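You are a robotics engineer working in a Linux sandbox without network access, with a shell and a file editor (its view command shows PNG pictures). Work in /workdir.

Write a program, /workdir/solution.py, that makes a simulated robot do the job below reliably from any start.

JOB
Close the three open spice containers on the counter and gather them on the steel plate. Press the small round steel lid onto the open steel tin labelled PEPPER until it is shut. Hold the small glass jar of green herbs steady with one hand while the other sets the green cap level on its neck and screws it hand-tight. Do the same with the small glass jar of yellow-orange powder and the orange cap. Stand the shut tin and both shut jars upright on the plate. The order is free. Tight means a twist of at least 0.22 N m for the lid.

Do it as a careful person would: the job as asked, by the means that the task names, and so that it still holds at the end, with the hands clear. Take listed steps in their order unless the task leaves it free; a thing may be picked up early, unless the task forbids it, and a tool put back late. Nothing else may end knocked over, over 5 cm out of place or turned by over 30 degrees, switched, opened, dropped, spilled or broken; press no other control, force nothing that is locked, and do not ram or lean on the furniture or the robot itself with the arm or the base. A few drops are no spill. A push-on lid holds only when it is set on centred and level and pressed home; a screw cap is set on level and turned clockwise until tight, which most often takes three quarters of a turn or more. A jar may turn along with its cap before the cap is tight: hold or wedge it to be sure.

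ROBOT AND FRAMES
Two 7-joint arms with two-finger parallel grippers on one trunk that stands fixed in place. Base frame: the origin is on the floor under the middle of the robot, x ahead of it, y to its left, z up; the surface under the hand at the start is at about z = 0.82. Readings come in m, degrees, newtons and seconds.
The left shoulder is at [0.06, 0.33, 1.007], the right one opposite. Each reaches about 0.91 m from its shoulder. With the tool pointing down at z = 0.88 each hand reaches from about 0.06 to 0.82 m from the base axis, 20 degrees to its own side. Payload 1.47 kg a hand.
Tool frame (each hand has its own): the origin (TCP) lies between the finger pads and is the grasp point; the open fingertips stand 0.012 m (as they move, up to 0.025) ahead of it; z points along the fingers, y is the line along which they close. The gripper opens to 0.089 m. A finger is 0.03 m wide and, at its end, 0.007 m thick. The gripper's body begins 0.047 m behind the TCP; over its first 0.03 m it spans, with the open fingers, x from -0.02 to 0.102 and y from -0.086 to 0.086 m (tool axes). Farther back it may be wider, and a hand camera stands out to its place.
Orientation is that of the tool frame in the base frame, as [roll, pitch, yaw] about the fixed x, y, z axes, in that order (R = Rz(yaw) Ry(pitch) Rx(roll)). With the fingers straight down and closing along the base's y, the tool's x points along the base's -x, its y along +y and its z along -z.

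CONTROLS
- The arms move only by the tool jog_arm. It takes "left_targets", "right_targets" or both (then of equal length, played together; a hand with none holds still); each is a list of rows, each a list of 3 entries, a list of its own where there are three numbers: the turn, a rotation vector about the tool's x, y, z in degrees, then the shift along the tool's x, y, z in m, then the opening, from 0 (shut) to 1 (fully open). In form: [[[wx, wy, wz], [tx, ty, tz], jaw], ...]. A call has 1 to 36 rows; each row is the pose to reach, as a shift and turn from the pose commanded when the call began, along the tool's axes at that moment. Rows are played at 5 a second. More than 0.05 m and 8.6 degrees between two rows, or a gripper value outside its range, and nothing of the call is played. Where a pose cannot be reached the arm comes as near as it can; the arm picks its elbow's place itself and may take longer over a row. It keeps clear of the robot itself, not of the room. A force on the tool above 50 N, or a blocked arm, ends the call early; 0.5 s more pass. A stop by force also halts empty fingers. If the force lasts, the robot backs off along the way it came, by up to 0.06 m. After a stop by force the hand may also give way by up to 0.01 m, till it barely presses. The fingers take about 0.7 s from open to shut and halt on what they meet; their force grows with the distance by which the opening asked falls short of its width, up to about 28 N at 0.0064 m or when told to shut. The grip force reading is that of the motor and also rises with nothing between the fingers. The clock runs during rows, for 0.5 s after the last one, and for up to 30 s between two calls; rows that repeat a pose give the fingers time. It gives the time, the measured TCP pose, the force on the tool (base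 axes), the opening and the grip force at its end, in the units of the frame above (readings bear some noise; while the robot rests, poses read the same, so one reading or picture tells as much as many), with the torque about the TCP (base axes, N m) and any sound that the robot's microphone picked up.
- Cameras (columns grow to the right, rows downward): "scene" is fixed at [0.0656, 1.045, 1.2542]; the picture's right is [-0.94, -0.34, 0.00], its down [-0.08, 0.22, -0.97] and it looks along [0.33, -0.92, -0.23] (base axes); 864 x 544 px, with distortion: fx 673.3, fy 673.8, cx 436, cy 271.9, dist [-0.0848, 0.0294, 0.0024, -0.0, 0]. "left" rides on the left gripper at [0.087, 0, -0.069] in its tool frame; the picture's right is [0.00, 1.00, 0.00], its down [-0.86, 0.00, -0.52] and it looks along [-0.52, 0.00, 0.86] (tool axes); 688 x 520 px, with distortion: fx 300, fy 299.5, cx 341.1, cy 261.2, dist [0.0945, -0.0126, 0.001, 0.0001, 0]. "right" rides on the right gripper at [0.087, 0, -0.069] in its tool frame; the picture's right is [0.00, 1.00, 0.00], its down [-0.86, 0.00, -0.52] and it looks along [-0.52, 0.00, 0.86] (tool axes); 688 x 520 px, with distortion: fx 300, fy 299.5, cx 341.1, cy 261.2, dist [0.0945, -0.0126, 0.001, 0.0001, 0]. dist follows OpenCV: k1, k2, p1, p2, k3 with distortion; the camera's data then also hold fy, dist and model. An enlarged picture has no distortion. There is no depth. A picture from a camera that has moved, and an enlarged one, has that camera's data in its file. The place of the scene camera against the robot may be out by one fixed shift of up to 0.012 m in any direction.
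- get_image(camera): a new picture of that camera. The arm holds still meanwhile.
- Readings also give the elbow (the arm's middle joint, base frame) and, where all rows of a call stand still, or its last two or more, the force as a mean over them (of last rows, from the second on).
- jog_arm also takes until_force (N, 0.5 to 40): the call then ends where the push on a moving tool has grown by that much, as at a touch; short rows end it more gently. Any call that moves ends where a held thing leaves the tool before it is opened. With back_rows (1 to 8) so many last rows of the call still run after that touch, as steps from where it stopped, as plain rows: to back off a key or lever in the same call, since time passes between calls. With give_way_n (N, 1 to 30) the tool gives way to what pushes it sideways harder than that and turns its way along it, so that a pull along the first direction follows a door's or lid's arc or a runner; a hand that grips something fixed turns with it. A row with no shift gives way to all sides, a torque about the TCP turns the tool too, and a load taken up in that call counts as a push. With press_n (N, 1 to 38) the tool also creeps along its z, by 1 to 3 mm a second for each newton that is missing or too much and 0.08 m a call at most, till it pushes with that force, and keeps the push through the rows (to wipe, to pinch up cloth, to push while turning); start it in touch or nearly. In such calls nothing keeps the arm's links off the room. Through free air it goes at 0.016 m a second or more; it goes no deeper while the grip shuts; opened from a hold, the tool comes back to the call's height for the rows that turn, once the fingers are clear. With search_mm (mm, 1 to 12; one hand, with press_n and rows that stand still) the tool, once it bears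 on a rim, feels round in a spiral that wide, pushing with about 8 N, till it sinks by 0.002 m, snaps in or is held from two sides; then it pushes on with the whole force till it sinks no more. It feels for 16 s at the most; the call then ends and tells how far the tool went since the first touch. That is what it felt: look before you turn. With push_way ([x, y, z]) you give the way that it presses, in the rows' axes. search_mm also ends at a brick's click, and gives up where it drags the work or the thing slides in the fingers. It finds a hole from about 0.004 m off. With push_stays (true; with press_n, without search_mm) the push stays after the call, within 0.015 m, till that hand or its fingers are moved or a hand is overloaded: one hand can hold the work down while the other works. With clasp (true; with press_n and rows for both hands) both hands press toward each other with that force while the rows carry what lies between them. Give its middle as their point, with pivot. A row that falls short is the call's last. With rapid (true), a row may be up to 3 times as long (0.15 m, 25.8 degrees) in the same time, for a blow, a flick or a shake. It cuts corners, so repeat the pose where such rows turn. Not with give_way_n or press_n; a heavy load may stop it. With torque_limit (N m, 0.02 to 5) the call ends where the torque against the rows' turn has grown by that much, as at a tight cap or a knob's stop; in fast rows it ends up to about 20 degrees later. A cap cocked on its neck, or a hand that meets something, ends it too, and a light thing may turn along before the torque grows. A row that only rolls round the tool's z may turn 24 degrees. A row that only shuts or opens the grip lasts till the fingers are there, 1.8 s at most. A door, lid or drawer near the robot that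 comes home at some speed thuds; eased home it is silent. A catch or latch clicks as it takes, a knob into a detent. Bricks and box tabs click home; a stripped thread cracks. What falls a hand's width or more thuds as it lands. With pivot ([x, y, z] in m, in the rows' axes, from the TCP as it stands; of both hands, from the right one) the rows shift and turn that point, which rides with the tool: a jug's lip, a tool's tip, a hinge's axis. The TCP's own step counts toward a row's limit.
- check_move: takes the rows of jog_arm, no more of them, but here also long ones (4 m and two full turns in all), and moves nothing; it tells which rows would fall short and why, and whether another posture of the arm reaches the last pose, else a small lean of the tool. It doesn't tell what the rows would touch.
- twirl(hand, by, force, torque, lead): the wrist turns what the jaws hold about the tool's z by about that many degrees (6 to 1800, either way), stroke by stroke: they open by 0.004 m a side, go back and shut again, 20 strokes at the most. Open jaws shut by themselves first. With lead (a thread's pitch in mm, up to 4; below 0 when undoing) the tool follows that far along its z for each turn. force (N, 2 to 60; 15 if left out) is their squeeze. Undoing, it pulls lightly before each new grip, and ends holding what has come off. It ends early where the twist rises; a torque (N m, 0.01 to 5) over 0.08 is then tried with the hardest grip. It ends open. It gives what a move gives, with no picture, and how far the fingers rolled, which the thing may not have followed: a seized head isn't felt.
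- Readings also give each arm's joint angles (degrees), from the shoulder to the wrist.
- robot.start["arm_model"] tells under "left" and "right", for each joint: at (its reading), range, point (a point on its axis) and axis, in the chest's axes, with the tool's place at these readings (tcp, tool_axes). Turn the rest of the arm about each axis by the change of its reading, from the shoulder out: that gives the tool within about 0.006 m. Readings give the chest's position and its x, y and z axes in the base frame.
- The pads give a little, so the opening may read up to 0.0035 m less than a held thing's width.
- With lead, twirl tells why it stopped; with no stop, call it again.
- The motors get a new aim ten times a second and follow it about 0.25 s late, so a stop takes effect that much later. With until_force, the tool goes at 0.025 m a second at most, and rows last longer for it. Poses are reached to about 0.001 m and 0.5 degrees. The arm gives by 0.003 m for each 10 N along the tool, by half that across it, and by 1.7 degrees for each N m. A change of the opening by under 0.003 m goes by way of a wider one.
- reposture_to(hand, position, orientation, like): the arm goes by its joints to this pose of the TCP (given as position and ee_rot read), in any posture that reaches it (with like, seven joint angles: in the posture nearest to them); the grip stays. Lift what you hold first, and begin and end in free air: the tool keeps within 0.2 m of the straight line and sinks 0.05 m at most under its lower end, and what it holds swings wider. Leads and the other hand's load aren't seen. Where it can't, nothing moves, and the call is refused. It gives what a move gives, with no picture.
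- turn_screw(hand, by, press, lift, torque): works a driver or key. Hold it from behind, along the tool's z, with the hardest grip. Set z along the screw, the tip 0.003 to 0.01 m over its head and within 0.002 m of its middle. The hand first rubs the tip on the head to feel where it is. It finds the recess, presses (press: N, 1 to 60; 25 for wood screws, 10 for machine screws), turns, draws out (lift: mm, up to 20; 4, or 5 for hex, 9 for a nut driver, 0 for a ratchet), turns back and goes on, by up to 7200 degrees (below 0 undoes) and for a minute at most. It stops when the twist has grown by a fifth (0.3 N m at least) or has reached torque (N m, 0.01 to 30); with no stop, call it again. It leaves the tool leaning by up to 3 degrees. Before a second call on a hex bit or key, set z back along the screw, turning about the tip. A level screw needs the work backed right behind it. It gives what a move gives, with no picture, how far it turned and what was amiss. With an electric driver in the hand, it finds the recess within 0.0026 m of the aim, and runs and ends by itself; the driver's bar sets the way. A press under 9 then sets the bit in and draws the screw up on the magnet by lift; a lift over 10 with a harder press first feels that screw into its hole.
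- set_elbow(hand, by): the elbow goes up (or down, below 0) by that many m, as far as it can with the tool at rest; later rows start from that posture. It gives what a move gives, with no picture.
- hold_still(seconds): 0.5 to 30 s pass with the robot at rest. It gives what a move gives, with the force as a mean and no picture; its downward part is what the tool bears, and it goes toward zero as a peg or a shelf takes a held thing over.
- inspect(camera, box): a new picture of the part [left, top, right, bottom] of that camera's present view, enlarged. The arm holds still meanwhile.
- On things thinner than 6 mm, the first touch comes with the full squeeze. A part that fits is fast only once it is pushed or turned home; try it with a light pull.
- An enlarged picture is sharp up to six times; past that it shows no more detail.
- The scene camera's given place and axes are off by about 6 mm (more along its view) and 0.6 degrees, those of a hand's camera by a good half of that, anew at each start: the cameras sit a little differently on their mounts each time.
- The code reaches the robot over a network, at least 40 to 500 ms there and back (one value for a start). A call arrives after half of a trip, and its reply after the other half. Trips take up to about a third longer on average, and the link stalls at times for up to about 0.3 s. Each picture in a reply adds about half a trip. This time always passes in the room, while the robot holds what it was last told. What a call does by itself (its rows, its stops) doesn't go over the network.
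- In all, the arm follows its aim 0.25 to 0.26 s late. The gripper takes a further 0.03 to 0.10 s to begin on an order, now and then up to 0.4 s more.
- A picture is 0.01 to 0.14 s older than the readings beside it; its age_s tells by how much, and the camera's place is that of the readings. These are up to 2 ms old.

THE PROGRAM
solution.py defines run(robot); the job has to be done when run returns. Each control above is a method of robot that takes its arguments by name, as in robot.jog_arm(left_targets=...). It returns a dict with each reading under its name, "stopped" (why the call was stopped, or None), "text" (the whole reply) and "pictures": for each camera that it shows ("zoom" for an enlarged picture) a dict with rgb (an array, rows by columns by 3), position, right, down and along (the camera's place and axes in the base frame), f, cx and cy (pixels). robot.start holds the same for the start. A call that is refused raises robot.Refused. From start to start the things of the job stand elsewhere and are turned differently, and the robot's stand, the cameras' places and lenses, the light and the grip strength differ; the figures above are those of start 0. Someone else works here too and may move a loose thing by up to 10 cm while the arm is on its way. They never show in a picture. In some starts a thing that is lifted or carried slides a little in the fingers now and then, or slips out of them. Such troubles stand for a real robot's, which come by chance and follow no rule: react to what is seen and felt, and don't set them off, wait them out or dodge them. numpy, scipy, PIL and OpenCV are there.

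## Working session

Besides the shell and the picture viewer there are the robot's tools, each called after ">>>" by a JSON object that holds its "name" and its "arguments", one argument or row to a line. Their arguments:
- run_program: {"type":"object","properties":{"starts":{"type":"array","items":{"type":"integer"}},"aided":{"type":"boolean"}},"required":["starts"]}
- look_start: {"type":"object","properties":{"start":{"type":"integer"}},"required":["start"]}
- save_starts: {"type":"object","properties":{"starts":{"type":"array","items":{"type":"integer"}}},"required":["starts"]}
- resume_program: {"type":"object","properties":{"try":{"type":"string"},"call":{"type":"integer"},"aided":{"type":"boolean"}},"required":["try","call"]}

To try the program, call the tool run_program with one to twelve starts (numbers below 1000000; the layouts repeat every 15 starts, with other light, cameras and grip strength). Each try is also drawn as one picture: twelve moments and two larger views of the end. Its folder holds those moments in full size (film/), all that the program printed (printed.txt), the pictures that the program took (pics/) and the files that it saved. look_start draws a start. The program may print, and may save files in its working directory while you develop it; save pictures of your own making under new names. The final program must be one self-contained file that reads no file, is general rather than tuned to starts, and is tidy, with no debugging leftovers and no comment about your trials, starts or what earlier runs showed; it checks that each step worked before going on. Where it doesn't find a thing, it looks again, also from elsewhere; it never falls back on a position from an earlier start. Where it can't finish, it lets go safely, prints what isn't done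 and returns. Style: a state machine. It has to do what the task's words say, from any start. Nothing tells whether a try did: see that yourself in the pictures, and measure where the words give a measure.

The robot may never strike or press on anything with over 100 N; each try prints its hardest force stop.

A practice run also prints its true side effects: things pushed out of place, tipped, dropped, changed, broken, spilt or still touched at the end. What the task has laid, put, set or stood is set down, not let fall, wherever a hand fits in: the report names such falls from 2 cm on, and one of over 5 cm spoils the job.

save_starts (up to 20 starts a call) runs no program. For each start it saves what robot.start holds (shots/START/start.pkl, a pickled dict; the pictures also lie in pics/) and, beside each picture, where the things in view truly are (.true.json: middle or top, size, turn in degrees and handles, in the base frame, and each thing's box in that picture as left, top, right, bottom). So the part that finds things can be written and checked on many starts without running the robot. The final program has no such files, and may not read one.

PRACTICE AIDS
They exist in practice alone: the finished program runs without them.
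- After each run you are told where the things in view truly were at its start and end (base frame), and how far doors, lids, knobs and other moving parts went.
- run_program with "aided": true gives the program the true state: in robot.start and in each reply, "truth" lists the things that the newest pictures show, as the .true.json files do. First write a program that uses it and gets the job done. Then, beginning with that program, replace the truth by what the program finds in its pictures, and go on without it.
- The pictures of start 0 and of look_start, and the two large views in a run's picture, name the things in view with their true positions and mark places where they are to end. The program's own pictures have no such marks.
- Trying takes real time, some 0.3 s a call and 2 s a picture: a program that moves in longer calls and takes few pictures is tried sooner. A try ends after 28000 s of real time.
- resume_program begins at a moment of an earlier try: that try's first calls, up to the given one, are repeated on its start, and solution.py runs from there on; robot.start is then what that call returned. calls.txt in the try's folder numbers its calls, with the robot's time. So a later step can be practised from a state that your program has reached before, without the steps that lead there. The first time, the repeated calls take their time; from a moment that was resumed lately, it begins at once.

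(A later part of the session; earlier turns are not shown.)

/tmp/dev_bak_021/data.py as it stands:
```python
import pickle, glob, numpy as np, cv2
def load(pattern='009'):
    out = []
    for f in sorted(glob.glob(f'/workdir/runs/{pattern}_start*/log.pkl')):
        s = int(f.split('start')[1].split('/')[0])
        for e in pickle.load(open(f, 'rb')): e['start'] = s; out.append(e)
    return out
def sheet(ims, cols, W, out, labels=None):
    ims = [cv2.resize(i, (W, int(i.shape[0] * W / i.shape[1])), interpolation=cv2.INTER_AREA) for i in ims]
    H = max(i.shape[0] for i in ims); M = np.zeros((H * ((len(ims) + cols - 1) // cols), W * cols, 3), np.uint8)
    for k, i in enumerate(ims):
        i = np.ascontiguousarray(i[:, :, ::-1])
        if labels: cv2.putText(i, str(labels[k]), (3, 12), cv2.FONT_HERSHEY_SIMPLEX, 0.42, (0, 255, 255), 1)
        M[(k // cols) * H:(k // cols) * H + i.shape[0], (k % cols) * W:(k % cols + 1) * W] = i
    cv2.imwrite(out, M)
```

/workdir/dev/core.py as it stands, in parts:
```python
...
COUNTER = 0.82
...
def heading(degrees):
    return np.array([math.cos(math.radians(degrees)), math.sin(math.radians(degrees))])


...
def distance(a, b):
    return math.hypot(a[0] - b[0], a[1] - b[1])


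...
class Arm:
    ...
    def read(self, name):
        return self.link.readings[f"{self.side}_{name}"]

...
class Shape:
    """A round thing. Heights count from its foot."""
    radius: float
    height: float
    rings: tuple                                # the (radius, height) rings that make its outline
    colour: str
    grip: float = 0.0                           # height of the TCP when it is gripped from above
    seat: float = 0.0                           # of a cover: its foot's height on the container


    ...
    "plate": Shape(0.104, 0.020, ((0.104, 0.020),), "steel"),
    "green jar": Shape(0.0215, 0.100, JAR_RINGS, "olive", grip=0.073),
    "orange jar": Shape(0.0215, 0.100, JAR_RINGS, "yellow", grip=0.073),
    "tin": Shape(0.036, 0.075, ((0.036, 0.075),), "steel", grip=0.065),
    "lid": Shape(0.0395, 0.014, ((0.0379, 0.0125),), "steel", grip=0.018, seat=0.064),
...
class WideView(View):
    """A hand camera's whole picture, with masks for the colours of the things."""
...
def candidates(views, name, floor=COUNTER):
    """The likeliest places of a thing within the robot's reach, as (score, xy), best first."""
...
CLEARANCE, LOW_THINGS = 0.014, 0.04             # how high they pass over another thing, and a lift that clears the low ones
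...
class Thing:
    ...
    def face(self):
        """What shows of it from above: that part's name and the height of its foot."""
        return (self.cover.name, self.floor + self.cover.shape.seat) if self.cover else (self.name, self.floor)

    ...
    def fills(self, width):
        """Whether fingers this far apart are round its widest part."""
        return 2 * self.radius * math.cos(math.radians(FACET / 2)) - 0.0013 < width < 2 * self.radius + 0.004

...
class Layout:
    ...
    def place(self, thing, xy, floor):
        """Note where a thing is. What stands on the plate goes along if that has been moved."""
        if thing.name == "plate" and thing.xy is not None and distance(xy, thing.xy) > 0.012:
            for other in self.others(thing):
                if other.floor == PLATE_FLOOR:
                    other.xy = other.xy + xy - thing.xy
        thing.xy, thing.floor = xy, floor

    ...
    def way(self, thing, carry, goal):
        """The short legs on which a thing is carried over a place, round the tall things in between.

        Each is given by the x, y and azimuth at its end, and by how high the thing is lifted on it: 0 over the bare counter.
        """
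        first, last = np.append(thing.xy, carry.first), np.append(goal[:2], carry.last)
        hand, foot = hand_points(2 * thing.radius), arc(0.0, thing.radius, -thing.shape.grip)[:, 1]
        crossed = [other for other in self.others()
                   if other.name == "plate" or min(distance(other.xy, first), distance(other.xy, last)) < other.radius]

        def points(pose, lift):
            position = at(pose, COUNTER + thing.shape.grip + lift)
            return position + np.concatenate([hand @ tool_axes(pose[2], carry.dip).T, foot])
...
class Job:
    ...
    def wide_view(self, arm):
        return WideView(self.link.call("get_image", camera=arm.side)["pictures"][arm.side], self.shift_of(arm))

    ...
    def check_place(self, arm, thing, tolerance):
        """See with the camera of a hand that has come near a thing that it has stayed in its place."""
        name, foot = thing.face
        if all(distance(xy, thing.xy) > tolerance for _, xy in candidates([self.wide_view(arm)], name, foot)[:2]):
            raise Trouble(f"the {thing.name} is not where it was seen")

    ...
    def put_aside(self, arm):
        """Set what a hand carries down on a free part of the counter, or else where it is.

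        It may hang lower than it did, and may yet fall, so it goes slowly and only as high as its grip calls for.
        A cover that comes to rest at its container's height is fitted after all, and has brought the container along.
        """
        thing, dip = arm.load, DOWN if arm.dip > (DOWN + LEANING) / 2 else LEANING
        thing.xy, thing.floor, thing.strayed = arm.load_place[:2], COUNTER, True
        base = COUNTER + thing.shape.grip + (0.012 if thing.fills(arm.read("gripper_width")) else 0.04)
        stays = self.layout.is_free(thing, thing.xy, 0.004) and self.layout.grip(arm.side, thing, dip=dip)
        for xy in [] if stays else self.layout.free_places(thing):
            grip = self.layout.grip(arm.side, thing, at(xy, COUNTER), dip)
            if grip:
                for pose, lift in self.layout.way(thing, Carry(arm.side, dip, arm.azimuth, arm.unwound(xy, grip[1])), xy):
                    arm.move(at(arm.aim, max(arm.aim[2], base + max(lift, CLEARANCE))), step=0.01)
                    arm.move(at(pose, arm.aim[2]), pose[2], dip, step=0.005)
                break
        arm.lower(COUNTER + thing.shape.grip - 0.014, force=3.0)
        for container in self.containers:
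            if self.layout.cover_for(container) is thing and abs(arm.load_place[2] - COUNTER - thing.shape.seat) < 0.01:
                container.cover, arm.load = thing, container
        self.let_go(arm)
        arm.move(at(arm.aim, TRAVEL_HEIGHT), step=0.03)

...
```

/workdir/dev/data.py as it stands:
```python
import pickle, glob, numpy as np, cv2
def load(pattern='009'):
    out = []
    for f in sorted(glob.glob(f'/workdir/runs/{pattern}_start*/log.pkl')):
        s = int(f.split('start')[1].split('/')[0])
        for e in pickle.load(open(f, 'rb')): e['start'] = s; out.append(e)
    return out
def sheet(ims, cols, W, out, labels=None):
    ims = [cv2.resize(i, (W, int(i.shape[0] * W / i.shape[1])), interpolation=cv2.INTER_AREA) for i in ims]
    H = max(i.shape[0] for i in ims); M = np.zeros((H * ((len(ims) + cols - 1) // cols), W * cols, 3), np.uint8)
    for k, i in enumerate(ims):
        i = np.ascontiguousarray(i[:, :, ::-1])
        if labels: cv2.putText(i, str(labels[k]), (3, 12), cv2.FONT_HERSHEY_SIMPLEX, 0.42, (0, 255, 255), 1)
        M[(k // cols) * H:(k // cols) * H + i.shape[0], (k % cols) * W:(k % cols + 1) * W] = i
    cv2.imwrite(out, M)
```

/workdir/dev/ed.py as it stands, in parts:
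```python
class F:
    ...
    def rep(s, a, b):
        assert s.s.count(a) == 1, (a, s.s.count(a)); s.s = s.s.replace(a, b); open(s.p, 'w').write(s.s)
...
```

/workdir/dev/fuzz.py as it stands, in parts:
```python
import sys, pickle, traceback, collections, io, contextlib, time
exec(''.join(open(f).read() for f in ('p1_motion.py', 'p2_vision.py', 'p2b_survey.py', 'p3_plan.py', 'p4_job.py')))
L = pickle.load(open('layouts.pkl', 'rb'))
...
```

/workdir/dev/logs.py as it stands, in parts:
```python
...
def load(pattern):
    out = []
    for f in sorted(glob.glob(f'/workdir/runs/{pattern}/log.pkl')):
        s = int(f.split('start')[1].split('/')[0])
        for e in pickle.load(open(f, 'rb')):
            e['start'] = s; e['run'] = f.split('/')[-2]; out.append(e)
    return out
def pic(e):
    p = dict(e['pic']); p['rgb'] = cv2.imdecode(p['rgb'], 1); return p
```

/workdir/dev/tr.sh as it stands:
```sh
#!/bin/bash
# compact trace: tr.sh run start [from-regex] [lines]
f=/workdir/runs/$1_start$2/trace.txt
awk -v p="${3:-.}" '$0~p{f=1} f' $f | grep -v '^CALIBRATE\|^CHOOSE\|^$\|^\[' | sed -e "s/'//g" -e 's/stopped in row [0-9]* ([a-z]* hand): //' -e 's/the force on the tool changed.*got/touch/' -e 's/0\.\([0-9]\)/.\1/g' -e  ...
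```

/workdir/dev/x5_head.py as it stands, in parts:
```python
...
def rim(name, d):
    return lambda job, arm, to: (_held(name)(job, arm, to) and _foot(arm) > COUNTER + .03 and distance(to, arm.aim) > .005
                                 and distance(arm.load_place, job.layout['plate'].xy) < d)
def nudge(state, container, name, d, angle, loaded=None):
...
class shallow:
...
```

```bash
cd /workdir/dev; ./tr.sh 032 100 'GATHER' 95 175 | grep -v 'flats\|identify'
```

```text
GATHER call 114 t 16.4 tin
   measure call 116 l plate/plate xy [.6892 .0895] moved .6 rise 1.2 shown 1.00  ERR [-.8 -.5] z .83 tilt 0 yaw -9.0
   measure call 119 l tin/lid xy [.517  .1168] moved .9 rise .1 shown 1.00  ERR [ 0.  -.2] z .857 tilt 0 yaw 8.0
  ** SLIP (shallow grip) tin .02 .0766
   way tin l dip 90 az -25>-48 lifts 34 34 34 34 (.0s)
     call 135 l [.6621, .1242, .9207] F [-.1, .0, -.6] w .0766 touch 
  TROUBLE the left hand was touch call 135 {left: ([.6621, .1242, .9207], .0766), right: ([.3603, -.4992, 1.1499], .0887)}
RECOVER call 135 t 191.4 tin
   way tin l dip 90 az -44>-12 lifts 34 34 34 0 (.0s)
     call 147 l [.5646, .2235, .9053] F [.3, .2, -.5] w .0766 touch 
SURVEY call 152 t 214.6 tin
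GATHER call 158 t 22.0 tin
   measure call 164 l plate/plate xy [.7812 .0635] moved 1.9 rise 1.8 shown .61  ERR [-.8 -.5] z .83 tilt 0 yaw -10.0
   measure call 167 l tin/lid xy [.5619 .2235] moved 2.1 rise -.2 shown .83  ERR [-1.1 -.5] z .857 tilt 0 yaw 93.0
   way tin l dip 68 az -12>-18 lifts 0 0 0 34 34 34 34 (.0s)
     call 184 l [.764, .1087, .9176] F [.2, .0, -1.6] w .0758 touch 
  TROUBLE the left hand was touch call 184 {left: ([.764, .1087, .9176], .0758), right: ([.3598, -.5003, 1.1493], .0887)}
RECOVER call 184 t 259.9 tin
   way tin l dip 68 az -17>-14 lifts 34 34 34 0 (.0s)
     call 196 l [.6457, .1847, .8849] F [.4, .4, -.6] w .0758 touch 
SURVEY call 201 t 288.1 tin
GATHER call 207 t 293.1 tin
   measure call 213 l plate/plate xy [.7813 .0635] moved 3.4 rise 1.7 shown .62  ERR [-.7 -.5] z .83 tilt 0 yaw -10.0
   measure call 218 l tin/lid xy [.6441 .185 ] moved .7 rise -.0 shown .82  ERR [-.9 -0. ] z .857 tilt 0 yaw 91.0
   way tin l dip 68 az -14>-18 lifts 0 34 34 34 34 (.0s)
     call 232 l [.7642, .1104, .9185] F [-.9, -1.2, -2.2] w .076 touch 
  TROUBLE the left hand was touch call 232 {left: ([.7642, .1104, .9185], .076), right: ([.36, -.5001, 1.1499], .0887)}
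RECOVER call 232 t 332.0 tin
   way tin l dip 68 az -17>-14 lifts 34 34 34 0 (.0s)
     call 244 l [.6434, .1847, .8862] F [-.2, -.3, 1.6] w .076 touch 
SURVEY call 249 t 357.0 tin
GATHER call 255 t 361.7 tin
   measure call 261 l plate/plate xy [.7814 .0635] moved 2.0 rise 1.7 shown .62  ERR [-.6 -.5] z .83 tilt 0 yaw -10.0
   measure call 266 l tin/lid xy [.6415 .1846] moved 1.8 rise -.1 shown .79  ERR [-.5 -.4] z .857 tilt 0 yaw 91.0
   way tin l dip 68 az -14>-18 lifts 0 34 34 34 34 (.0s)
     call 278 l [.7641, .1108, .9191] F [.0, .3, -2.8] w .0762 touch 
  TROUBLE the left hand was touch call 278 {left: ([.7641, .1108, .9191], .0762), right: ([.3598, -.5001, 1.1499], .0887)}
RECOVER call 278 t 399.4 tin
   way tin l dip 68 az -17>-14 lifts 34 34 34 0 (.0s)
     call 290 l [.6446, .1822, .887] F [1.2, -.7, .5] w .0762 touch 
SURVEY call 295 t 424.0 tin
SIGHT call 303 t 434.9 g jar
   measure call 306 r g jar/g jar xy [ .54   -.0677] moved 4.2 rise -3.2 shown .79  ERR [-1.   .3] z .87 tilt 0 yaw 32.0
FETCH call 306 t 438.3 g jar
   measure call 309 r g cap/g cap xy [.5496 .0302] moved 1.0 rise -2.2 shown 1.00  ERR [-.4  .2] z .829 tilt 0 yaw -9.0
   way g cap r dip 90 az 46>-25 lifts 114 114 114 (.0s)
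HOLD call 317 t 456.8 g jar
   place check g jar 4/.82 17/.50 20/.42
SET_CAP call 323 t 472.9 g jar
     call 325 r [.5427, -.0675, .9475] F [.2, -1.5, .8] w .0388 touch 
     call 326 r [.5421, -.0699, .9362] F [.4, .3, 1.5] w .0388 it sank and bears again, or is held from two sides [the right tool went since the first touch: [-.0008, -.0027, 
SCREW call 326 t 482.1 g jar
GATHER call 370 t 546.6 g jar
   measure call 375 l plate/plate xy [.7812 .0636] moved 3.4 rise 1.9 shown .62  ERR [-.8 -.4] z .83 tilt 0 yaw -10.0
   measure call 378 l g jar/g cap xy [ .5406 -.0691] moved 1.5 rise -7.7 shown 1.00  ERR [-.4 -.1] z .87 tilt 0 yaw 31.0
  ** SLIP (shallow grip) g jar .016 .042
   way g jar l dip 68 az -40>-24 lifts 0 0 0 34 34 34 (.0s)
     call 396 l [.7, -.0041, .9283] F [.0, -.3, 1.4] w .042 touch 
  TROUBLE the left hand was touch call 396 {left: ([.7, -.0041, .9283], .042), right: ([.3598, -.5, 1.15], .0888)}
RECOVER call 396 t 586.8 g jar
   way g jar l dip 68 az -28>-31 lifts 34 0 (.0s)
     call 404 l [.6448, -.0161, .9087] F [.2, .4, -.1] w .042 touch 
SURVEY call 409 t 604.7 g jar
GATHER call 415 t 609.7 g jar
   measure call 419 l plate/plate xy [.7815 .0637] moved 3.0 rise 1.8 shown .61  ERR [-.5 -.3] z .83 tilt 0 yaw -10.0
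   measure call 423 l g jar/g cap xy [ .6479 -.0182] moved 4.0 rise -7.7 shown 1.00  ERR [-.1 -.2] z .87 tilt 0 yaw 41.0
   way g jar l dip 68 az -31>-24 lifts 34 34 34 (.0s)
   place check plate 2/.27 49/.24 72/.20
     call 434 l [.7559, .0229, .8966] F [.9, -.4, .7] w .042 touch 
SURVEY call 437 t 647.0 g jar
SIGHT call 446 t 66.1 o jar
   measure call 449 r o jar/o jar xy [ .4431 -.3138] moved 2.3 rise -2.7 shown .93  ERR [-.9  .2] z .87 tilt 0 yaw -7.0
FETCH call 449 t 663.7 o jar
   measure call 452 r o cap/o cap xy [ .5794 -.1698] moved 1.9 rise -.6 shown .99  ERR [-.6  .2] z .829 tilt 0 yaw -9.0
  ** SLIP (shallow grip) o cap .012 .0392
   way o cap r dip 90 az 17>-54 lifts 0 0 114 114 114 (.0s)
HOLD call 472 t 695.1 o jar
   place check o jar 6/.75 16/.40 22/.37
SET_CAP call 478 t 711.3 o jar
     call 482 r [.4442, -.3157, .958] F [-.6, .6, -.1] w .0392 touch 
     call 483 r [.4382, -.3152, .9479] F [-.7, 1.2, 1.5] w .0392  [the right tool went since the first touch: [-.0064, .0003, -.0015]]
SCREW call 483 t 733.9 o jar
GATHER call 529 t 799.5 o jar
   measure call 534 l plate/plate xy [.7814 .0635] moved 3.0 rise 1.9 shown .62  ERR [-.6 -.5] z .83 tilt 0 yaw -10.0
   measure call 534 l g jar/g cap xy [.7561 .0214] moved 7.2 rise -7.9 shown 1.00  ERR [-.9 -.6] z .874 tilt 0 yaw 48.0
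   measure call 539 l o jar/o cap xy [ .4432 -.3165] moved 2.7 rise -2.7 shown .87  ERR [-.8 -1.5] z .87 tilt 0 yaw -67.0
  ** SLIP (shallow grip) o jar .018 .0425
   way o jar l dip 68 az -59>-61 lifts 0 0 0 0 0 0 0 0 0 34 34 34 (.2s)
     call 573 l [.6838, .0553, .9294] F [-.5, .2, .5] w .0425 touch 
```

```bash
cd /workdir/dev; grep -h -B1 "place check plate" ../runs/032_start11[79]/trace.txt | cut -c1-120 | grep -v '^--'; grep -h "place check plate" ../runs/0{23,24,25,26,28}_*/trace.txt | awk '{split($4,a,"/"); split($5,b,"/"); m=(a[1]+0<b[1]+0)?a[1]:b[1]; print m}' | sort -n | uniq -c | awk '{printf "%s:%s ", $2,$1}'
```

```text
   way tin l dip 90 az -33>-54 lifts 0 34 34 34 34 (0.0s)
   place check plate 3/0.53 160/0.37 41/0.26
   way green jar l dip 68 az -39>-57 lifts 0 34 34 34 (0.0s)
   place check plate 3/0.49 167/0.26 157/0.24
   way orange jar l dip 90 az -48>-21 lifts 0 (0.0s)
   place check plate 1/0.57 292/0.33 285/0.33
   way tin l dip 90 az -18>-94 lifts 0 34 34 34 34 (0.0s)
   place check plate 172/0.33 54/0.29 98/0.28
   way tin l dip 90 az -18>-94 lifts 0 34 34 34 34 (0.0s)
   place check plate 171/0.39 54/0.31 2/0.28
   way tin l dip 90 az -18>-94 lifts 0 34 34 34 34 (0.0s)
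   place check plate 170/0.39 1/0.32 99/0.31
   way tin l dip 90 az -15>-16 lifts 34 (0.0s)
   place check plate 3/0.55 107/0.25 103/0.22
   way green jar l dip 90 az -41>57 lifts 0 0 0 34 34 34 (0.0s)
   place check plate 3/0.61 176/0.26 142/0.26
   way orange jar l dip 90 az -19>-28 lifts 0 34 34 34 (0.0s)
   place check plate 331/0.38 352/0.32 2/0.31
   way orange jar l dip 90 az -19>-28 lifts 0 34 34 34 (0.0s)
   place check plate 348/0.42 3/0.32 267/0.30
0:5 1:17 2:30 3:20 4:20 5:3 10:1 33:1 67:1 
```

```bash
cd /workdir/dev; cat logs.py; export PYTHONPATH=$PYTHONPATH:/workdir/dev; cat > t_place.py <<'E'
import pickle, glob, numpy as np, cv2, sys
from multiprocessing import Pool
from core import *
from logs import pic
def work(f):
    out=[]
    for e in pickle.load(open(f,'rb')):
        if not e['tag'].startswith('over '): continue
        name=e['tag'][5:]; xy,floor,face=e['known'][name]
        axes=Rotation.from_euler('xyz',e['readings'][e['side']+'_ee_rot'],degrees=True).as_matrix()
        v=WideView(pic(e),axes@e['mount'])
        tn='steel dinner plate' if name=='plate' else 'spice jar'
        T=[np.array(t['centre'][:2]) for t in e['truth'] or [] if t['name']==tn]
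        true=min(T,key=lambda t:distance(t,xy)) if T else xy
        out.append((f.split('/')[-2],e['n'],name,xy,true,candidates([v],face[0],face[1])))
    return out
if __name__=='__main__':
    fs=sorted(sum((glob.glob(f'/workdir/runs/0{r}_*/log.pkl') for r in (23,24,25,26,28,32)),[]))
    with Pool(4) as p: R=sum(p.map(work,fs),[])
    pickle.dump(R,open('/tmp/place.pkl','wb')); print(len(R))
E
time python t_place.py; python - <<'E'
import pickle, numpy as np
from core import *
R=pickle.load(open('/tmp/place.pkl','rb'))
rng=np.random.default_rng(0)
def old(c,xy,tol): return all(distance(p,xy)>tol for _,p in c[:2])
def new(least,margin):
    def f(c,xy,tol):
        here=max([s for s,p in c if distance(p,xy)<=tol],default=0.0)
        return any(s>max(least,here+margin) for s,p in c if tol<distance(p,xy)<0.115)
    return f
for kind,tol in (('plate',.011),('jar',.025)):
    S=[r for r in R if kind in r[2]]
    print(kind,len(S),'true scores',np.percentile([max([s for s,p in r[5] if distance(p,r[4])<=tol],default=0) for r in S],[0,2,5,10,25,50]).round(2),
      'best false near',np.percentile([max([s for s,p in r[5] if tol<distance(p,r[4])<.115],default=0) for r in S],[50,90,98,100]).round(2))
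    for nm,f in [('old',old)]+[((l,m),new(l,m)) for l in (.3,.36,.42) for m in (0.0,.05,.1)]:
        fa=sum(f(r[5],r[4],tol) for r in S)
        det=np.mean([f(r[5],r[4]+rng.uniform(tol*1.6,.1)*heading(rng.uniform(0,360)),tol) for r in S for _ in range(20)])
        print('  ',nm,'false alarms',fa,'detect',round(det,3))
E
```

```text
import pickle, glob, json, os, numpy as np, cv2
from data import sheet
def load(pattern):
    out = []
    for f in sorted(glob.glob(f'/workdir/runs/{pattern}/log.pkl')):
        s = int(f.split('start')[1].split('/')[0])
        for e in pickle.load(open(f, 'rb')):
            e['start'] = s; e['run'] = f.split('/')[-2]; out.append(e)
    return out
def pic(e):
    p = dict(e['pic']); p['rgb'] = cv2.imdecode(p['rgb'], 1); return p
209
plate 127 true scores [0.26 0.28 0.3  0.33 0.44 0.51] best false near [0.25 0.29 0.32 0.36]
   old false alarms 3 detect 0.995
   (0.3, 0.0) false alarms 2 detect 0.952
   (0.3, 0.05) false alarms 0 detect 0.95
   (0.3, 0.1) false alarms 0 detect 0.95
   (0.36, 0.0) false alarms 1 detect 0.861
   (0.36, 0.05) false alarms 0 detect 0.86
   (0.36, 0.1) false alarms 0 detect 0.859
   (0.42, 0.0) false alarms 0 detect 0.756
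   (0.42, 0.05) false alarms 0 detect 0.756
   (0.42, 0.1) false alarms 0 detect 0.756
jar 82 true scores [0.53 0.58 0.62 0.65 0.7  0.76] best false near [0.1  0.25 0.34 0.5 ]
   old false alarms 0 detect 0.996
   (0.3, 0.0) false alarms 0 detect 1.0
   (0.3, 0.05) false alarms 0 detect 1.0
   (0.3, 0.1) false alarms 0 detect 1.0
   (0.36, 0.0) false alarms 0 detect 1.0
   (0.36, 0.05) false alarms 0 detect 1.0
   (0.36, 0.1) false alarms 0 detect 1.0
   (0.42, 0.0) false alarms 0 detect 1.0
   (0.42, 0.05) false alarms 0 detect 1.0
   (0.42, 0.1) false alarms 0 detect 1.0
real	0m27.909s
user	0m47.308s
sys	0m5.716s
```

```bash
cd /workdir/dev; export PYTHONPATH=$PYTHONPATH:/workdir/dev; python - <<'E'
import pickle, numpy as np
from core import *
R=pickle.load(open('/tmp/place.pkl','rb'))
rng=np.random.default_rng(0)
def new(least,margin):
    def f(c,xy,tol):
        here=max([s for s,p in c if distance(p,xy)<=tol],default=0.0)
        return here<least or any(s>here+margin for s,p in c if distance(p,xy)<0.115)
    return f
for kind,tol in (('plate',.011),('jar',.025)):
    S=[r for r in R if kind in r[2]]
    for nm,f in [((l,m),new(l,m)) for l in (.15,.2) for m in (.05,.08,.1)]:
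        fa=sum(f(r[5],r[4],tol) for r in S)
        det=np.mean([f(r[5],r[4]+rng.uniform(tol*1.6,.1)*heading(rng.uniform(0,360)),tol) for r in S for _ in range(20)])
        print('  ',kind,nm,'false alarms',fa,'detect',round(det,3))
S=[r for r in R if r[2]=='plate']
print('rank of true', np.bincount([next((k for k,(s,p) in enumerate(r[5]) if distance(p,r[4])<=.011),8) for r in S]))
print('offset', np.percentile([min(distance(p,r[4]) for s,p in r[5]) for r in S],[50,90,99,100]).round(4))
E
grep -n "CLEARANCE\|LOW_THINGS" p*.py | cut -c1-170
```

```text
   plate (0.15, 0.05) false alarms 0 detect 0.999
   plate (0.15, 0.08) false alarms 0 detect 0.999
   plate (0.15, 0.1) false alarms 0 detect 0.994
   plate (0.2, 0.05) false alarms 0 detect 1.0
   plate (0.2, 0.08) false alarms 0 detect 0.998
   plate (0.2, 0.1) false alarms 0 detect 0.998
   jar (0.15, 0.05) false alarms 0 detect 1.0
   jar (0.15, 0.08) false alarms 0 detect 1.0
   jar (0.15, 0.1) false alarms 0 detect 1.0
   jar (0.2, 0.05) false alarms 0 detect 1.0
   jar (0.2, 0.08) false alarms 0 detect 1.0
   jar (0.2, 0.1) false alarms 0 detect 1.0
rank of true [120   4   2   1]
offset [0.0021 0.0036 0.004  0.004 ]
p3_plan.py:10:CLEARANCE, LOW_THINGS = 0.014, 0.04             # how high they pass over another thing, and a lift that clears the low ones
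p3_plan.py:262:            in_reach = reaches(carry.side, at(pose, COUNTER + thing.shape.grip + LOW_THINGS), pose[2], carry.dip)
p3_plan.py:263:            return self.gap(points(pose, LOW_THINGS), *crossed) if in_reach else -1.0
p3_plan.py:270:            needed = np.max(CLEARANCE - above, where=beside < margin(pose), initial=0.0)
p4_job.py:567:                    arm.move(at(arm.aim, max(arm.aim[2], base + max(lift, CLEARANCE))), step=0.01)
```

```bash
cd /workdir/dev; export PYTHONPATH=$PYTHONPATH:/workdir/dev; python - <<'E'
from ed import F
v=F('p2_vision.py')
v.rep('''    seat: float = 0.0                           # of a cover: its foot's height on the container
''','''    slide: float = 0.014                        # how far it can slide down in that grip and still be held
    seat: float = 0.0                           # of a cover: its foot's height on the container
''')
v.rep('"olive", grip=0.073)','"olive", grip=0.073, slide=0.021)')
v.rep('"yellow", grip=0.073)','"yellow", grip=0.073, slide=0.021)')
v.rep('"steel", grip=0.065)','"steel", grip=0.065, slide=0.026)')
p=F('p3_plan.py')
p.rep('''CLEARANCE, LOW_THINGS = 0.014, 0.04             # how high they pass over another thing, and a lift that clears the low ones
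''','''LOW_THINGS = 0.04                               # a lift that clears the plate and the loose covers
''')
p.rep('''needed = np.max(CLEARANCE - above, where''','''needed = np.max(thing.shape.slide - above, where''')
p.rep('''        Each is given by the x, y and azimuth at its end, and by how high the thing is lifted on it: 0 over the bare counter.
''','''        Each is given by the x, y and azimuth at its end, and by how high the thing is lifted on it: 0 over the bare counter,
        and elsewhere so high that it passes even if it slides in the fingers.
''')
j=F('p4_job.py')
j.rep('''        base = COUNTER + thing.shape.grip + (0.012 if thing.fills(arm.read("gripper_width")) else 0.04)
''','''        base = COUNTER + thing.shape.grip + (0.004 if thing.fills(arm.read("gripper_width")) else 0.034)
''')
j.rep('base + max(lift, CLEARANCE)','base + max(lift, thing.shape.slide)')
j.rep('''        if all(distance(xy, thing.xy) > tolerance for _, xy in candidates([self.wide_view(arm)], name, foot)[:2]):
''','''        found = [(score, distance(xy, thing.xy)) for score, xy in candidates([self.wide_view(arm)], name, foot)]
        here = max((score for score, off in found if off <= tolerance), default=0.0)
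        if here < 0.15 or any(score > here + 0.08 for score, off in found if off < 0.115):
''')
E
./build.sh final; grep -n "Shape(" core.py | cut -c1-140; timeout 100 python t_plan.py 2>&1 | tail -8 | cut -c1-200; timeout 200 python fuzz.py 7 90 2>&1 | tail -4 | cut -c1-200
cat > plans4.py <<'E'
_PLANS = {
 100: [shallow('tin', .020), shallow('green jar', .016), shallow('orange jar', .018)],
 102: [shallow('tin', .023), shallow('green jar', .020), rim('orange jar', .10)],
 103: [rim('tin', .125), rim('green jar', .14), shallow('orange jar', .024)],
 104: [rim('tin', .15), rim('green jar', .125), rim('orange jar', .07)],
 105: [shallow('tin', .016), shallow('green cap', .011), rim('green jar', .11), nudge('gather', 'orange jar', 'plate', .05, 90)],
 106: [nudge('gather', 'tin', 'plate', .04, 200), shallow('green jar', .022), rim('orange jar', .125)],
 107: [shallow('lid', .009), rim('tin', .09), rim('green jar', .09), rim('orange jar', .14)],
 117: [shallow('green jar', .017), shallow('orange cap', .012)],
}
_KEYS = {s: _KEYS[s] for s in _PLANS}
E
./build.sh; python mkx5.py plans4.py; python -m py_compile ../solution.py
```

```text
1489 ../solution.py
256:    "plate": Shape(0.104, 0.020, ((0.104, 0.020),), "steel"),
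257:    "green jar": Shape(0.0215, 0.100, JAR_RINGS, "olive", grip=0.073, slide=0.021),
258:    "orange jar": Shape(0.0215, 0.100, JAR_RINGS, "yellow", grip=0.073, slide=0.021),
259:    "tin": Shape(0.036, 0.075, ((0.036, 0.075),), "steel", grip=0.065, slide=0.026),
260:    "lid": Shape(0.0395, 0.014, ((0.0379, 0.0125),), "steel", grip=0.018, seat=0.064),
261:    "green cap": Shape(0.0195, 0.018, CAP_RINGS, "green", grip=0.027, seat=0.086),
262:    "orange cap": Shape(0.0195, 0.018, CAP_RINGS, "orange", grip=0.027, seat=0.086),
     orange jar l90 0.50+-0.00 [0 0 0 0 0 0 0 0 0 41 41 41]
14 True 0.4
     lid l90 0.11+0.00 [89 89 89]
     tin l90 0.16+0.00 [0 46 46 46 46]
     green cap r90 0.10+-0.00 [114 114 114]
     green jar l90 0.26+0.00 [0 0 41 41 41 41 0 0]
     orange cap r90 0.10+0.00 [114 114 114]
     orange jar l90 0.30+0.00 [0 0 0 0 0 41 41 41]
{'survey': 101, 'calibrate': 99, 'recover': 96, 'choose': 115, 'gauge': 10, 'fetch': 47, 'turn_over': 6, 'sight': 39, 'hold': 7, 'set_cap': 7, 'screw': 6, 'gather': 32, 'make_room': 25, 'set_lid': 4, 
1582 ../solution.py
```

>>> {"name": "run_program", "arguments": {
  "starts": [100,102,103,104,105,106,107,117],
  "aided": true
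}}

```text
start 100: the program ran to its end; ended at 603 s after 407 calls; force stops 0; side effects: none; picture: runs/033_start100/film.png
truly, at the start (base frame, m): pepper tin middle [0.511, 0.119, 0.857], turned 79.0 degrees; steel dinner plate middle [0.69, 0.09, 0.83], turned -90.0 degrees; spice jar middle [0.541, -0.068, 0.87], turned 32.0 degrees; spice jar middle [0.444, -0.314, 0.87], turned -70.0 degrees; lid middle [0.55, 0.03, 0.829], turned -90.0 degrees; pepper tin lid middle [0.5, 0.27, 0.827], turned -90.0 degrees; lid middle [0.58, -0.17, 0.829], turned -90.0 degrees
truly, at the end (base frame, m): pepper tin middle [0.69, 0.127, 0.861], turned 57.0 degrees; steel dinner plate middle [0.69, 0.09, 0.83], turned -90.0 degrees; spice jar middle [0.73, 0.053, 0.874], turned 6.0 degrees; spice jar middle [0.66, 0.066, 0.874], turned -60.0 degrees; ginger root middle [0.51, -0.54, 0.834], turned -10.0 degrees; onion middle [0.58, -0.48, 0.859], turned -90.0 degrees
truly, parts that move: right burner knob turns from 0 (shut) to 180 (open) degrees: 0 at the start, 0 to 0 on the way, 0 at the end; lighter button slides from 0 (shut) to 14 (open) mm: -0 at the start, -0 to -0 on the way, -0 at the end; left burner knob turns from 0 (shut) to 180 (open) degrees: 0 at the start, 0 to 0 on the way, 0 at the end; left store cupboard door turns from 0 (shut) to 108 (open) degrees: 0 at the start, 0 to 0 on the way, 0 at the end; right pot cupboard door turns from 0 (shut) to 108 (open) degrees: 0 at the start, 0 to 0 on the way, 0 at the end; right store cupboard door turns from 0 (shut) to 108 (open) degrees: 0 at the start, 0 to 0 on the way, 0 at the end; kitchen scale tare button slides from 0 (shut) to 2 (open) mm: -0 at the start, -0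 to -0 on the way, -0 at the end
troubles 0

start 102: the program ran to its end; ended at 713 s after 494 calls; force stops 0; side effects: none; picture: runs/033_start102/film.png
truly, at the start (base frame, m): pepper tin middle [0.423, 0.089, 0.857], turned -114.0 degrees; steel dinner plate middle [0.64, 0.04, 0.83], turned -90.0 degrees; spice jar middle [0.554, -0.145, 0.87], turned -97.0 degrees; spice jar middle [0.422, -0.174, 0.87], turned 155.0 degrees; pepper tin lid middle [0.45, 0.22, 0.827], turned -90.0 degrees; lid middle [0.5, -0.02, 0.829], turned -90.0 degrees; lid middle [0.53, -0.22, 0.829], turned -90.0 degrees
truly, at the end (base frame, m): pepper tin middle [0.638, 0.076, 0.861], turned -129.0 degrees; steel dinner plate middle [0.64, 0.04, 0.83], turned -90.0 degrees; spice jar middle [0.682, 0.002, 0.874], turned -119.0 degrees; spice jar middle [0.603, 0.01, 0.874], turned 176.0 degrees; onion middle [0.53, -0.53, 0.859], turned -90.0 degrees; ginger root middle [0.46, -0.59, 0.834], turned -10.0 degrees
truly, parts that move: right burner knob turns from 0 (shut) to 180 (open) degrees: 0 at the start, 0 to 0 on the way, 0 at the end; lighter button slides from 0 (shut) to 14 (open) mm: -0 at the start, -0 to -0 on the way, -0 at the end; left burner knob turns from 0 (shut) to 180 (open) degrees: 0 at the start, 0 to 0 on the way, 0 at the end; left store cupboard door turns from 0 (shut) to 108 (open) degrees: 0 at the start, 0 to 0 on the way, 0 at the end; right store cupboard door turns from 0 (shut) to 108 (open) degrees: 0 at the start, 0 to 0 on the way, 0 at the end
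GATHER: the tin found no footing
GATHER: the orange jar has slipped
troubles 2

start 103: the program ran to its end; ended at 1007 s after 611 calls; force stops 0; side effects: pepper tin tipped; picture: runs/033_start103/film.png
truly, at the start (base frame, m): pepper tin middle [0.582, 0.083, 0.857], turned -34.0 degrees; steel dinner plate middle [0.638, 0.274, 0.83], turned 1.0 degrees; spice jar middle [0.379, 0.101, 0.87], turned 21.0 degrees; spice jar middle [0.353, -0.188, 0.87], turned -176.0 degrees; lid middle [0.53, -0.12, 0.829], turned -90.0 degrees; pepper tin lid middle [0.45, 0.32, 0.827], turned -90.0 degrees; lid middle [0.5, 0.08, 0.829], turned -90.0 degrees
truly, at the end (base frame, m): pepper tin middle [0.562, 0.111, 0.858], turned -20.0 degrees; steel dinner plate middle [0.638, 0.267, 0.83], turned -4.0 degrees; spice jar middle [0.49, 0.174, 0.87], turned 36.0 degrees; spice jar middle [0.676, 0.234, 0.874], turned -153.0 degrees; ginger root middle [0.46, -0.49, 0.834], turned -10.0 degrees; onion middle [0.53, -0.43, 0.859], turned -90.0 degrees; garlic bulb middle [0.56, -0.5, 0.846], turned -50.0 degrees; kitchen scale tare button middle [0.644, -0.625, 0.839], slid to -0.0 (shut 0.0, open 0.002); dish cloth middle [0.501, -0.771, 0.821], its own corners [[0.325, -0.635, 0.821], [0.365, -0.936, 0.821], [0.667, -0.902, 0.821], [0.627, -0.602, 0.821]], 100% lying open
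truly, parts that move: right burner knob turns from 0 (shut) to 180 (open) degrees: 0 at the start, 0 to 0 on the way, 0 at the end; kitchen scale tare button slides from 0 (shut) to 2 (open) mm: -0 at the start, -0 to -0 on the way, -0 at the end; lighter button slides from 0 (shut) to 14 (open) mm: -0 at the start, -0 to -0 on the way, -0 at the end; left burner knob turns from 0 (shut) to 180 (open) degrees: 0 at the start, 0 to 0 on the way, 0 at the end
GATHER: the tin has slipped
GATHER: the tin is not where it was put
GATHER: the tin is not where it was seen
GATHER: the tin is not where it was seen
MAKE_ROOM: there is no room to work on the green jar
MAKE_ROOM: there is no room to work on the green jar
MAKE_ROOM: there is no room to work on the green jar
MAKE_ROOM: the tin is not where it was seen
GATHER: the orange jar has slipped
CHOOSE: cannot see the tin
CHOOSE: cannot see the tin
Not done: the tin is not on the plate.
Not done: the green jar is not shut.
Not done: the green jar is not on the plate.
troubles 11

start 104: the program ran to its end; ended at 1223 s after 757 calls; force stops 0; side effects: spice jar tipped; thali was pushed out of place; picture: runs/033_start104/film.png
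truly, at the start (base frame, m): pepper tin middle [0.559, 0.31, 0.857], turned -81.0 degrees; steel dinner plate middle [0.64, 0.14, 0.83], turned -90.0 degrees; spice jar middle [0.433, 0.01, 0.87], turned -103.0 degrees; spice jar middle [0.43, -0.139, 0.87], turned -36.0 degrees; pepper tin lid middle [0.45, 0.32, 0.827], turned -90.0 degrees; lid middle [0.5, 0.08, 0.829], turned -90.0 degrees; lid middle [0.53, -0.12, 0.829], turned -90.0 degrees; right burner knob middle [0.766, 0.159, 0.873], turned to 0.0 degrees (shut 0.0, open 180.0); onion middle [0.53, -0.43, 0.859], turned -90.0 degrees
truly, at the end (base frame, m): pepper tin middle [0.651, 0.234, 0.861], turned -76.0 degrees; steel dinner plate middle [0.658, 0.199, 0.83], turned -77.0 degrees; spice jar middle [0.632, -0.043, 0.842], turned -50.0 degrees; spice jar middle [0.696, 0.168, 0.874], turned -59.0 degrees; ginger root middle [0.46, -0.49, 0.834], turned -10.0 degrees; onion middle [0.53, -0.43, 0.859], turned -90.0 degrees; garlic bulb middle [0.56, -0.5, 0.846], turned -50.0 degrees; kitchen scale tare button middle [0.644, -0.625, 0.839], slid to -0.0 (shut 0.0, open 0.002); dish cloth middle [0.501, -0.771, 0.821], its own corners [[0.325, -0.635, 0.821], [0.365, -0.936, 0.821], [0.667, -0.902, 0.821], [0.627, -0.602, 0.821]], 100% lying open
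truly, parts that move: right burner knob turns from 0 (shut) to 180 (open) degrees: 0 at the start, 0 to 0 on the way, 0 at the end; kitchen scale tare button slides from 0 (shut) to 2 (open) mm: -0 at the start, -0 to -0 on the way, -0 at the end; lighter button slides from 0 (shut) to 14 (open) mm: -0 at the start, -0 to -0 on the way, -0 at the end; left burner knob turns from 0 (shut) to 180 (open) degrees: 0 at the start, 0 to 0 on the way, 0 at the end; right pot cupboard door turns from 0 (shut) to 108 (open) degrees: 0 at the start, 0 to 0 on the way, 0 at the end; left store cupboard door turns from 0 (shut) to 108 (open) degrees: 0 at the start, 0 to 0 on the way, 0 at the end; right store cupboard door turns from 0 (shut) to 108 (open) degrees: 0 at the start, 0 to 0 on the way, 0 at the end
GATHER: the tin has slipped
GATHER: the green jar has slid down in the fingers
GATHER: the green jar is not where it was seen
CHOOSE: cannot see the green jar
CHOOSE: cannot see the green jar
GATHER: the orange jar has slipped
CHOOSE: cannot see the green jar
CHOOSE: cannot see the green jar
CHOOSE: cannot see the green jar
CHOOSE: cannot see the green jar
CHOOSE: cannot see the green jar
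Not done: the green jar is not on the plate.
troubles 11

start 105: the program ran to its end; ended at 661 s after 462 calls; force stops 0; side effects: none; picture: runs/033_start105/film.png
truly, at the start (base frame, m): pepper tin middle [0.429, 0.116, 0.857], turned 174.0 degrees; steel dinner plate middle [0.692, 0.041, 0.83], turned -3.0 degrees; spice jar middle [0.434, -0.005, 0.87], turned 179.0 degrees; spice jar middle [0.443, -0.289, 0.87], turned -103.0 degrees; pepper tin lid middle [0.5, 0.27, 0.827], turned -90.0 degrees; lid middle [0.55, 0.03, 0.829], turned -90.0 degrees; lid middle [0.58, -0.17, 0.829], turned -90.0 degrees
truly, at the end (base frame, m): pepper tin middle [0.701, 0.078, 0.861], turned -177.0 degrees; steel dinner plate middle [0.695, 0.044, 0.83], turned -4.0 degrees; spice jar middle [0.73, 0.012, 0.874], turned 157.0 degrees; spice jar middle [0.658, 0.012, 0.874], turned -48.0 degrees; ginger root middle [0.51, -0.54, 0.834], turned -10.0 degrees; onion middle [0.58, -0.48, 0.859], turned -90.0 degrees
truly, parts that move: right burner knob turns from 0 (shut) to 180 (open) degrees: 0 at the start, 0 to 0 on the way, 0 at the end; lighter button slides from 0 (shut) to 14 (open) mm: -0 at the start, -0 to -0 on the way, -0 at the end; left store cupboard door turns from 0 (shut) to 108 (open) degrees: 0 at the start, 0 to 0 on the way, 0 at the end; right store cupboard door turns from 0 (shut) to 108 (open) degrees: 0 at the start, 0 to 0 on the way, 0 at the end
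GATHER: the orange jar has slid down in the fingers
troubles 1

start 106: the program ran to its end; ended at 1078 s after 715 calls; force stops 0; side effects: spice jar tipped; spice jar was dropped, not set down; picture: runs/033_start106/film.png
truly, at the start (base frame, m): pepper tin middle [0.359, 0.135, 0.857], turned 24.0 degrees; steel dinner plate middle [0.59, 0.14, 0.83], turned -90.0 degrees; spice jar middle [0.356, -0.032, 0.87], turned 46.0 degrees; spice jar middle [0.415, -0.275, 0.87], turned 123.0 degrees; lid middle [0.48, -0.12, 0.829], turned -90.0 degrees; lid middle [0.45, 0.08, 0.829], turned -90.0 degrees; pepper tin lid middle [0.4, 0.32, 0.827], turned -90.0 degrees; onion middle [0.48, -0.43, 0.859], turned -90.0 degrees; milk pan middle [0.7, -0.24, 0.869], turned -110.0 degrees; right burner knob middle [0.716, 0.159, 0.873], turned to 0.0 degrees (shut 0.0, open 180.0)
truly, at the end (base frame, m): pepper tin middle [0.589, 0.175, 0.861], turned 42.0 degrees; steel dinner plate middle [0.59, 0.14, 0.83], turned -90.0 degrees; spice jar middle [0.628, 0.106, 0.874], turned 35.0 degrees; spice jar middle [0.478, -0.007, 0.842], turned 135.0 degrees; ginger root middle [0.41, -0.49, 0.834], turned -10.0 degrees; onion middle [0.48, -0.43, 0.859], turned -90.0 degrees; garlic bulb middle [0.51, -0.5, 0.846], turned -50.0 degrees; kitchen scale tare button middle [0.594, -0.625, 0.839], slid to -0.0 (shut 0.0, open 0.002); dish cloth middle [0.451, -0.771, 0.821], its own corners [[0.275, -0.635, 0.821], [0.315, -0.936, 0.821], [0.617, -0.902, 0.821], [0.577, -0.602, 0.821]], 100% lying open
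truly, parts that move: right burner knob turns from 0 (shut) to 180 (open) degrees: 0 at the start, 0 to 0 on the way, 0 at the end; lighter button slides from 0 (shut) to 14 (open) mm: -0 at the start, -0 to -0 on the way, -0 at the end; kitchen scale tare button slides from 0 (shut) to 2 (open) mm: -0 at the start, -0 to -0 on the way, -0 at the end; left burner knob turns from 0 (shut) to 180 (open) degrees: 0 at the start, 0 to 0 on the way, 0 at the end
GATHER: the plate is not where it was seen
GATHER: the green jar has slipped
GATHER: the green jar has slid down in the fingers
GATHER: the orange jar has slipped
GATHER: the orange jar is not where it was put
CHOOSE: cannot see the orange jar
CHOOSE: cannot see the orange jar
CHOOSE: cannot see the orange jar
CHOOSE: cannot see the orange jar
CHOOSE: cannot see the orange jar
CHOOSE: cannot see the orange jar
Not done: the orange jar is not on the plate.
troubles 11

start 107: the program ran to its end; ended at 1300 s after 767 calls; force stops 0; side effects: spice jar tipped; picture: runs/033_start107/film.png
truly, at the start (base frame, m): pepper tin middle [0.395, 0.005, 0.857], turned -39.0 degrees; steel dinner plate middle [0.64, 0.04, 0.83], turned -90.0 degrees; spice jar middle [0.445, -0.12, 0.87], turned -48.0 degrees; spice jar middle [0.386, -0.498, 0.87], turned -177.0 degrees; lid middle [0.5, -0.02, 0.829], turned -90.0 degrees; pepper tin lid middle [0.45, 0.22, 0.827], turned -90.0 degrees; lid middle [0.53, -0.22, 0.829], turned -90.0 degrees; onion middle [0.53, -0.53, 0.859], turned -90.0 degrees; ginger root middle [0.46, -0.59, 0.834], turned -10.0 degrees
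truly, at the end (base frame, m): pepper tin middle [0.638, 0.075, 0.861], turned -69.0 degrees; steel dinner plate middle [0.638, 0.04, 0.83], turned -90.0 degrees; spice jar middle [0.676, 0.009, 0.874], turned -76.0 degrees; spice jar middle [0.511, -0.123, 0.842], turned -42.0 degrees; onion middle [0.53, -0.53, 0.859], turned -90.0 degrees; ginger root middle [0.46, -0.59, 0.834], turned -10.0 degrees; garlic bulb middle [0.56, -0.6, 0.846], turned -50.0 degrees
truly, parts that move: right burner knob turns from 0 (shut) to 180 (open) degrees: 0 at the start, 0 to 0 on the way, 0 at the end; left burner knob turns from 0 (shut) to 180 (open) degrees: 0 at the start, 0 to 0 on the way, 0 at the end; left store cupboard door turns from 0 (shut) to 108 (open) degrees: 0 at the start, 0 to 0 on the way, 0 at the end; right pot cupboard door turns from 0 (shut) to 108 (open) degrees: 0 at the start, 0 to 0 on the way, 0 at the end; right store cupboard door turns from 0 (shut) to 108 (open) degrees: 0 at the start, 0 to 0 on the way, 0 at the end; gas cock turns from 0 (shut) to 90 (open) degrees: 90 at the start, 90 to 90 on the way, 90 at the end; kitchen scale tare button slides from 0 (shut) to 2 (open) mm: -0 at the start, -0 to -0 on the way, -0 at the end; top right drawer unit drawer slides from 0 (shut) to 475 (open) mm: 0 at the start, 0 to 0 on the way, 0 at the end
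FETCH: the lid has slipped out of the fingers
GATHER: the tin has slipped
GATHER: the green jar has slipped
GATHER: the left hand falls short of its goal
GATHER: the orange jar has slipped
GATHER: the orange jar is not where it was seen
CHOOSE: cannot see the orange jar
CHOOSE: cannot see the orange jar
CHOOSE: cannot see the orange jar
CHOOSE: cannot see the orange jar
CHOOSE: cannot see the orange jar
Not done: the orange jar is not on the plate.
troubles 11

start 117: the program ran to its end; ended at 910 s after 498 calls; force stops 0; side effects: none; picture: runs/033_start117/film.png
truly, at the start (base frame, m): pepper tin middle [0.423, 0.089, 0.857], turned -114.0 degrees; steel dinner plate middle [0.64, 0.04, 0.83], turned -90.0 degrees; spice jar middle [0.554, -0.145, 0.87], turned -97.0 degrees; spice jar middle [0.422, -0.174, 0.87], turned 155.0 degrees; pepper tin lid middle [0.45, 0.22, 0.827], turned -90.0 degrees; lid middle [0.5, -0.02, 0.829], turned -90.0 degrees; lid middle [0.53, -0.22, 0.829], turned -90.0 degrees
truly, at the end (base frame, m): pepper tin middle [0.64, 0.076, 0.861], turned -134.0 degrees; steel dinner plate middle [0.64, 0.04, 0.83], turned -90.0 degrees; spice jar middle [0.68, 0.004, 0.874], turned -139.0 degrees; spice jar middle [0.603, 0.009, 0.874], turned 174.0 degrees; onion middle [0.53, -0.53, 0.859], turned -90.0 degrees; ginger root middle [0.46, -0.59, 0.834], turned -10.0 degrees
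truly, parts that move: right burner knob turns from 0 (shut) to 180 (open) degrees: 0 at the start, 0 to 0 on the way, 0 at the end; lighter button slides from 0 (shut) to 14 (open) mm: -0 at the start, -0 to -0 on the way, -0 at the end; left burner knob turns from 0 (shut) to 180 (open) degrees: 0 at the start, 0 to 0 on the way, 0 at the end; left store cupboard door turns from 0 (shut) to 108 (open) degrees: 0 at the start, 0 to 0 on the way, 0 at the end; right store cupboard door turns from 0 (shut) to 108 (open) degrees: 0 at the start, 0 to 0 on the way, 0 at the end
FETCH: the orange cap has slipped out of the fingers
troubles 1
```

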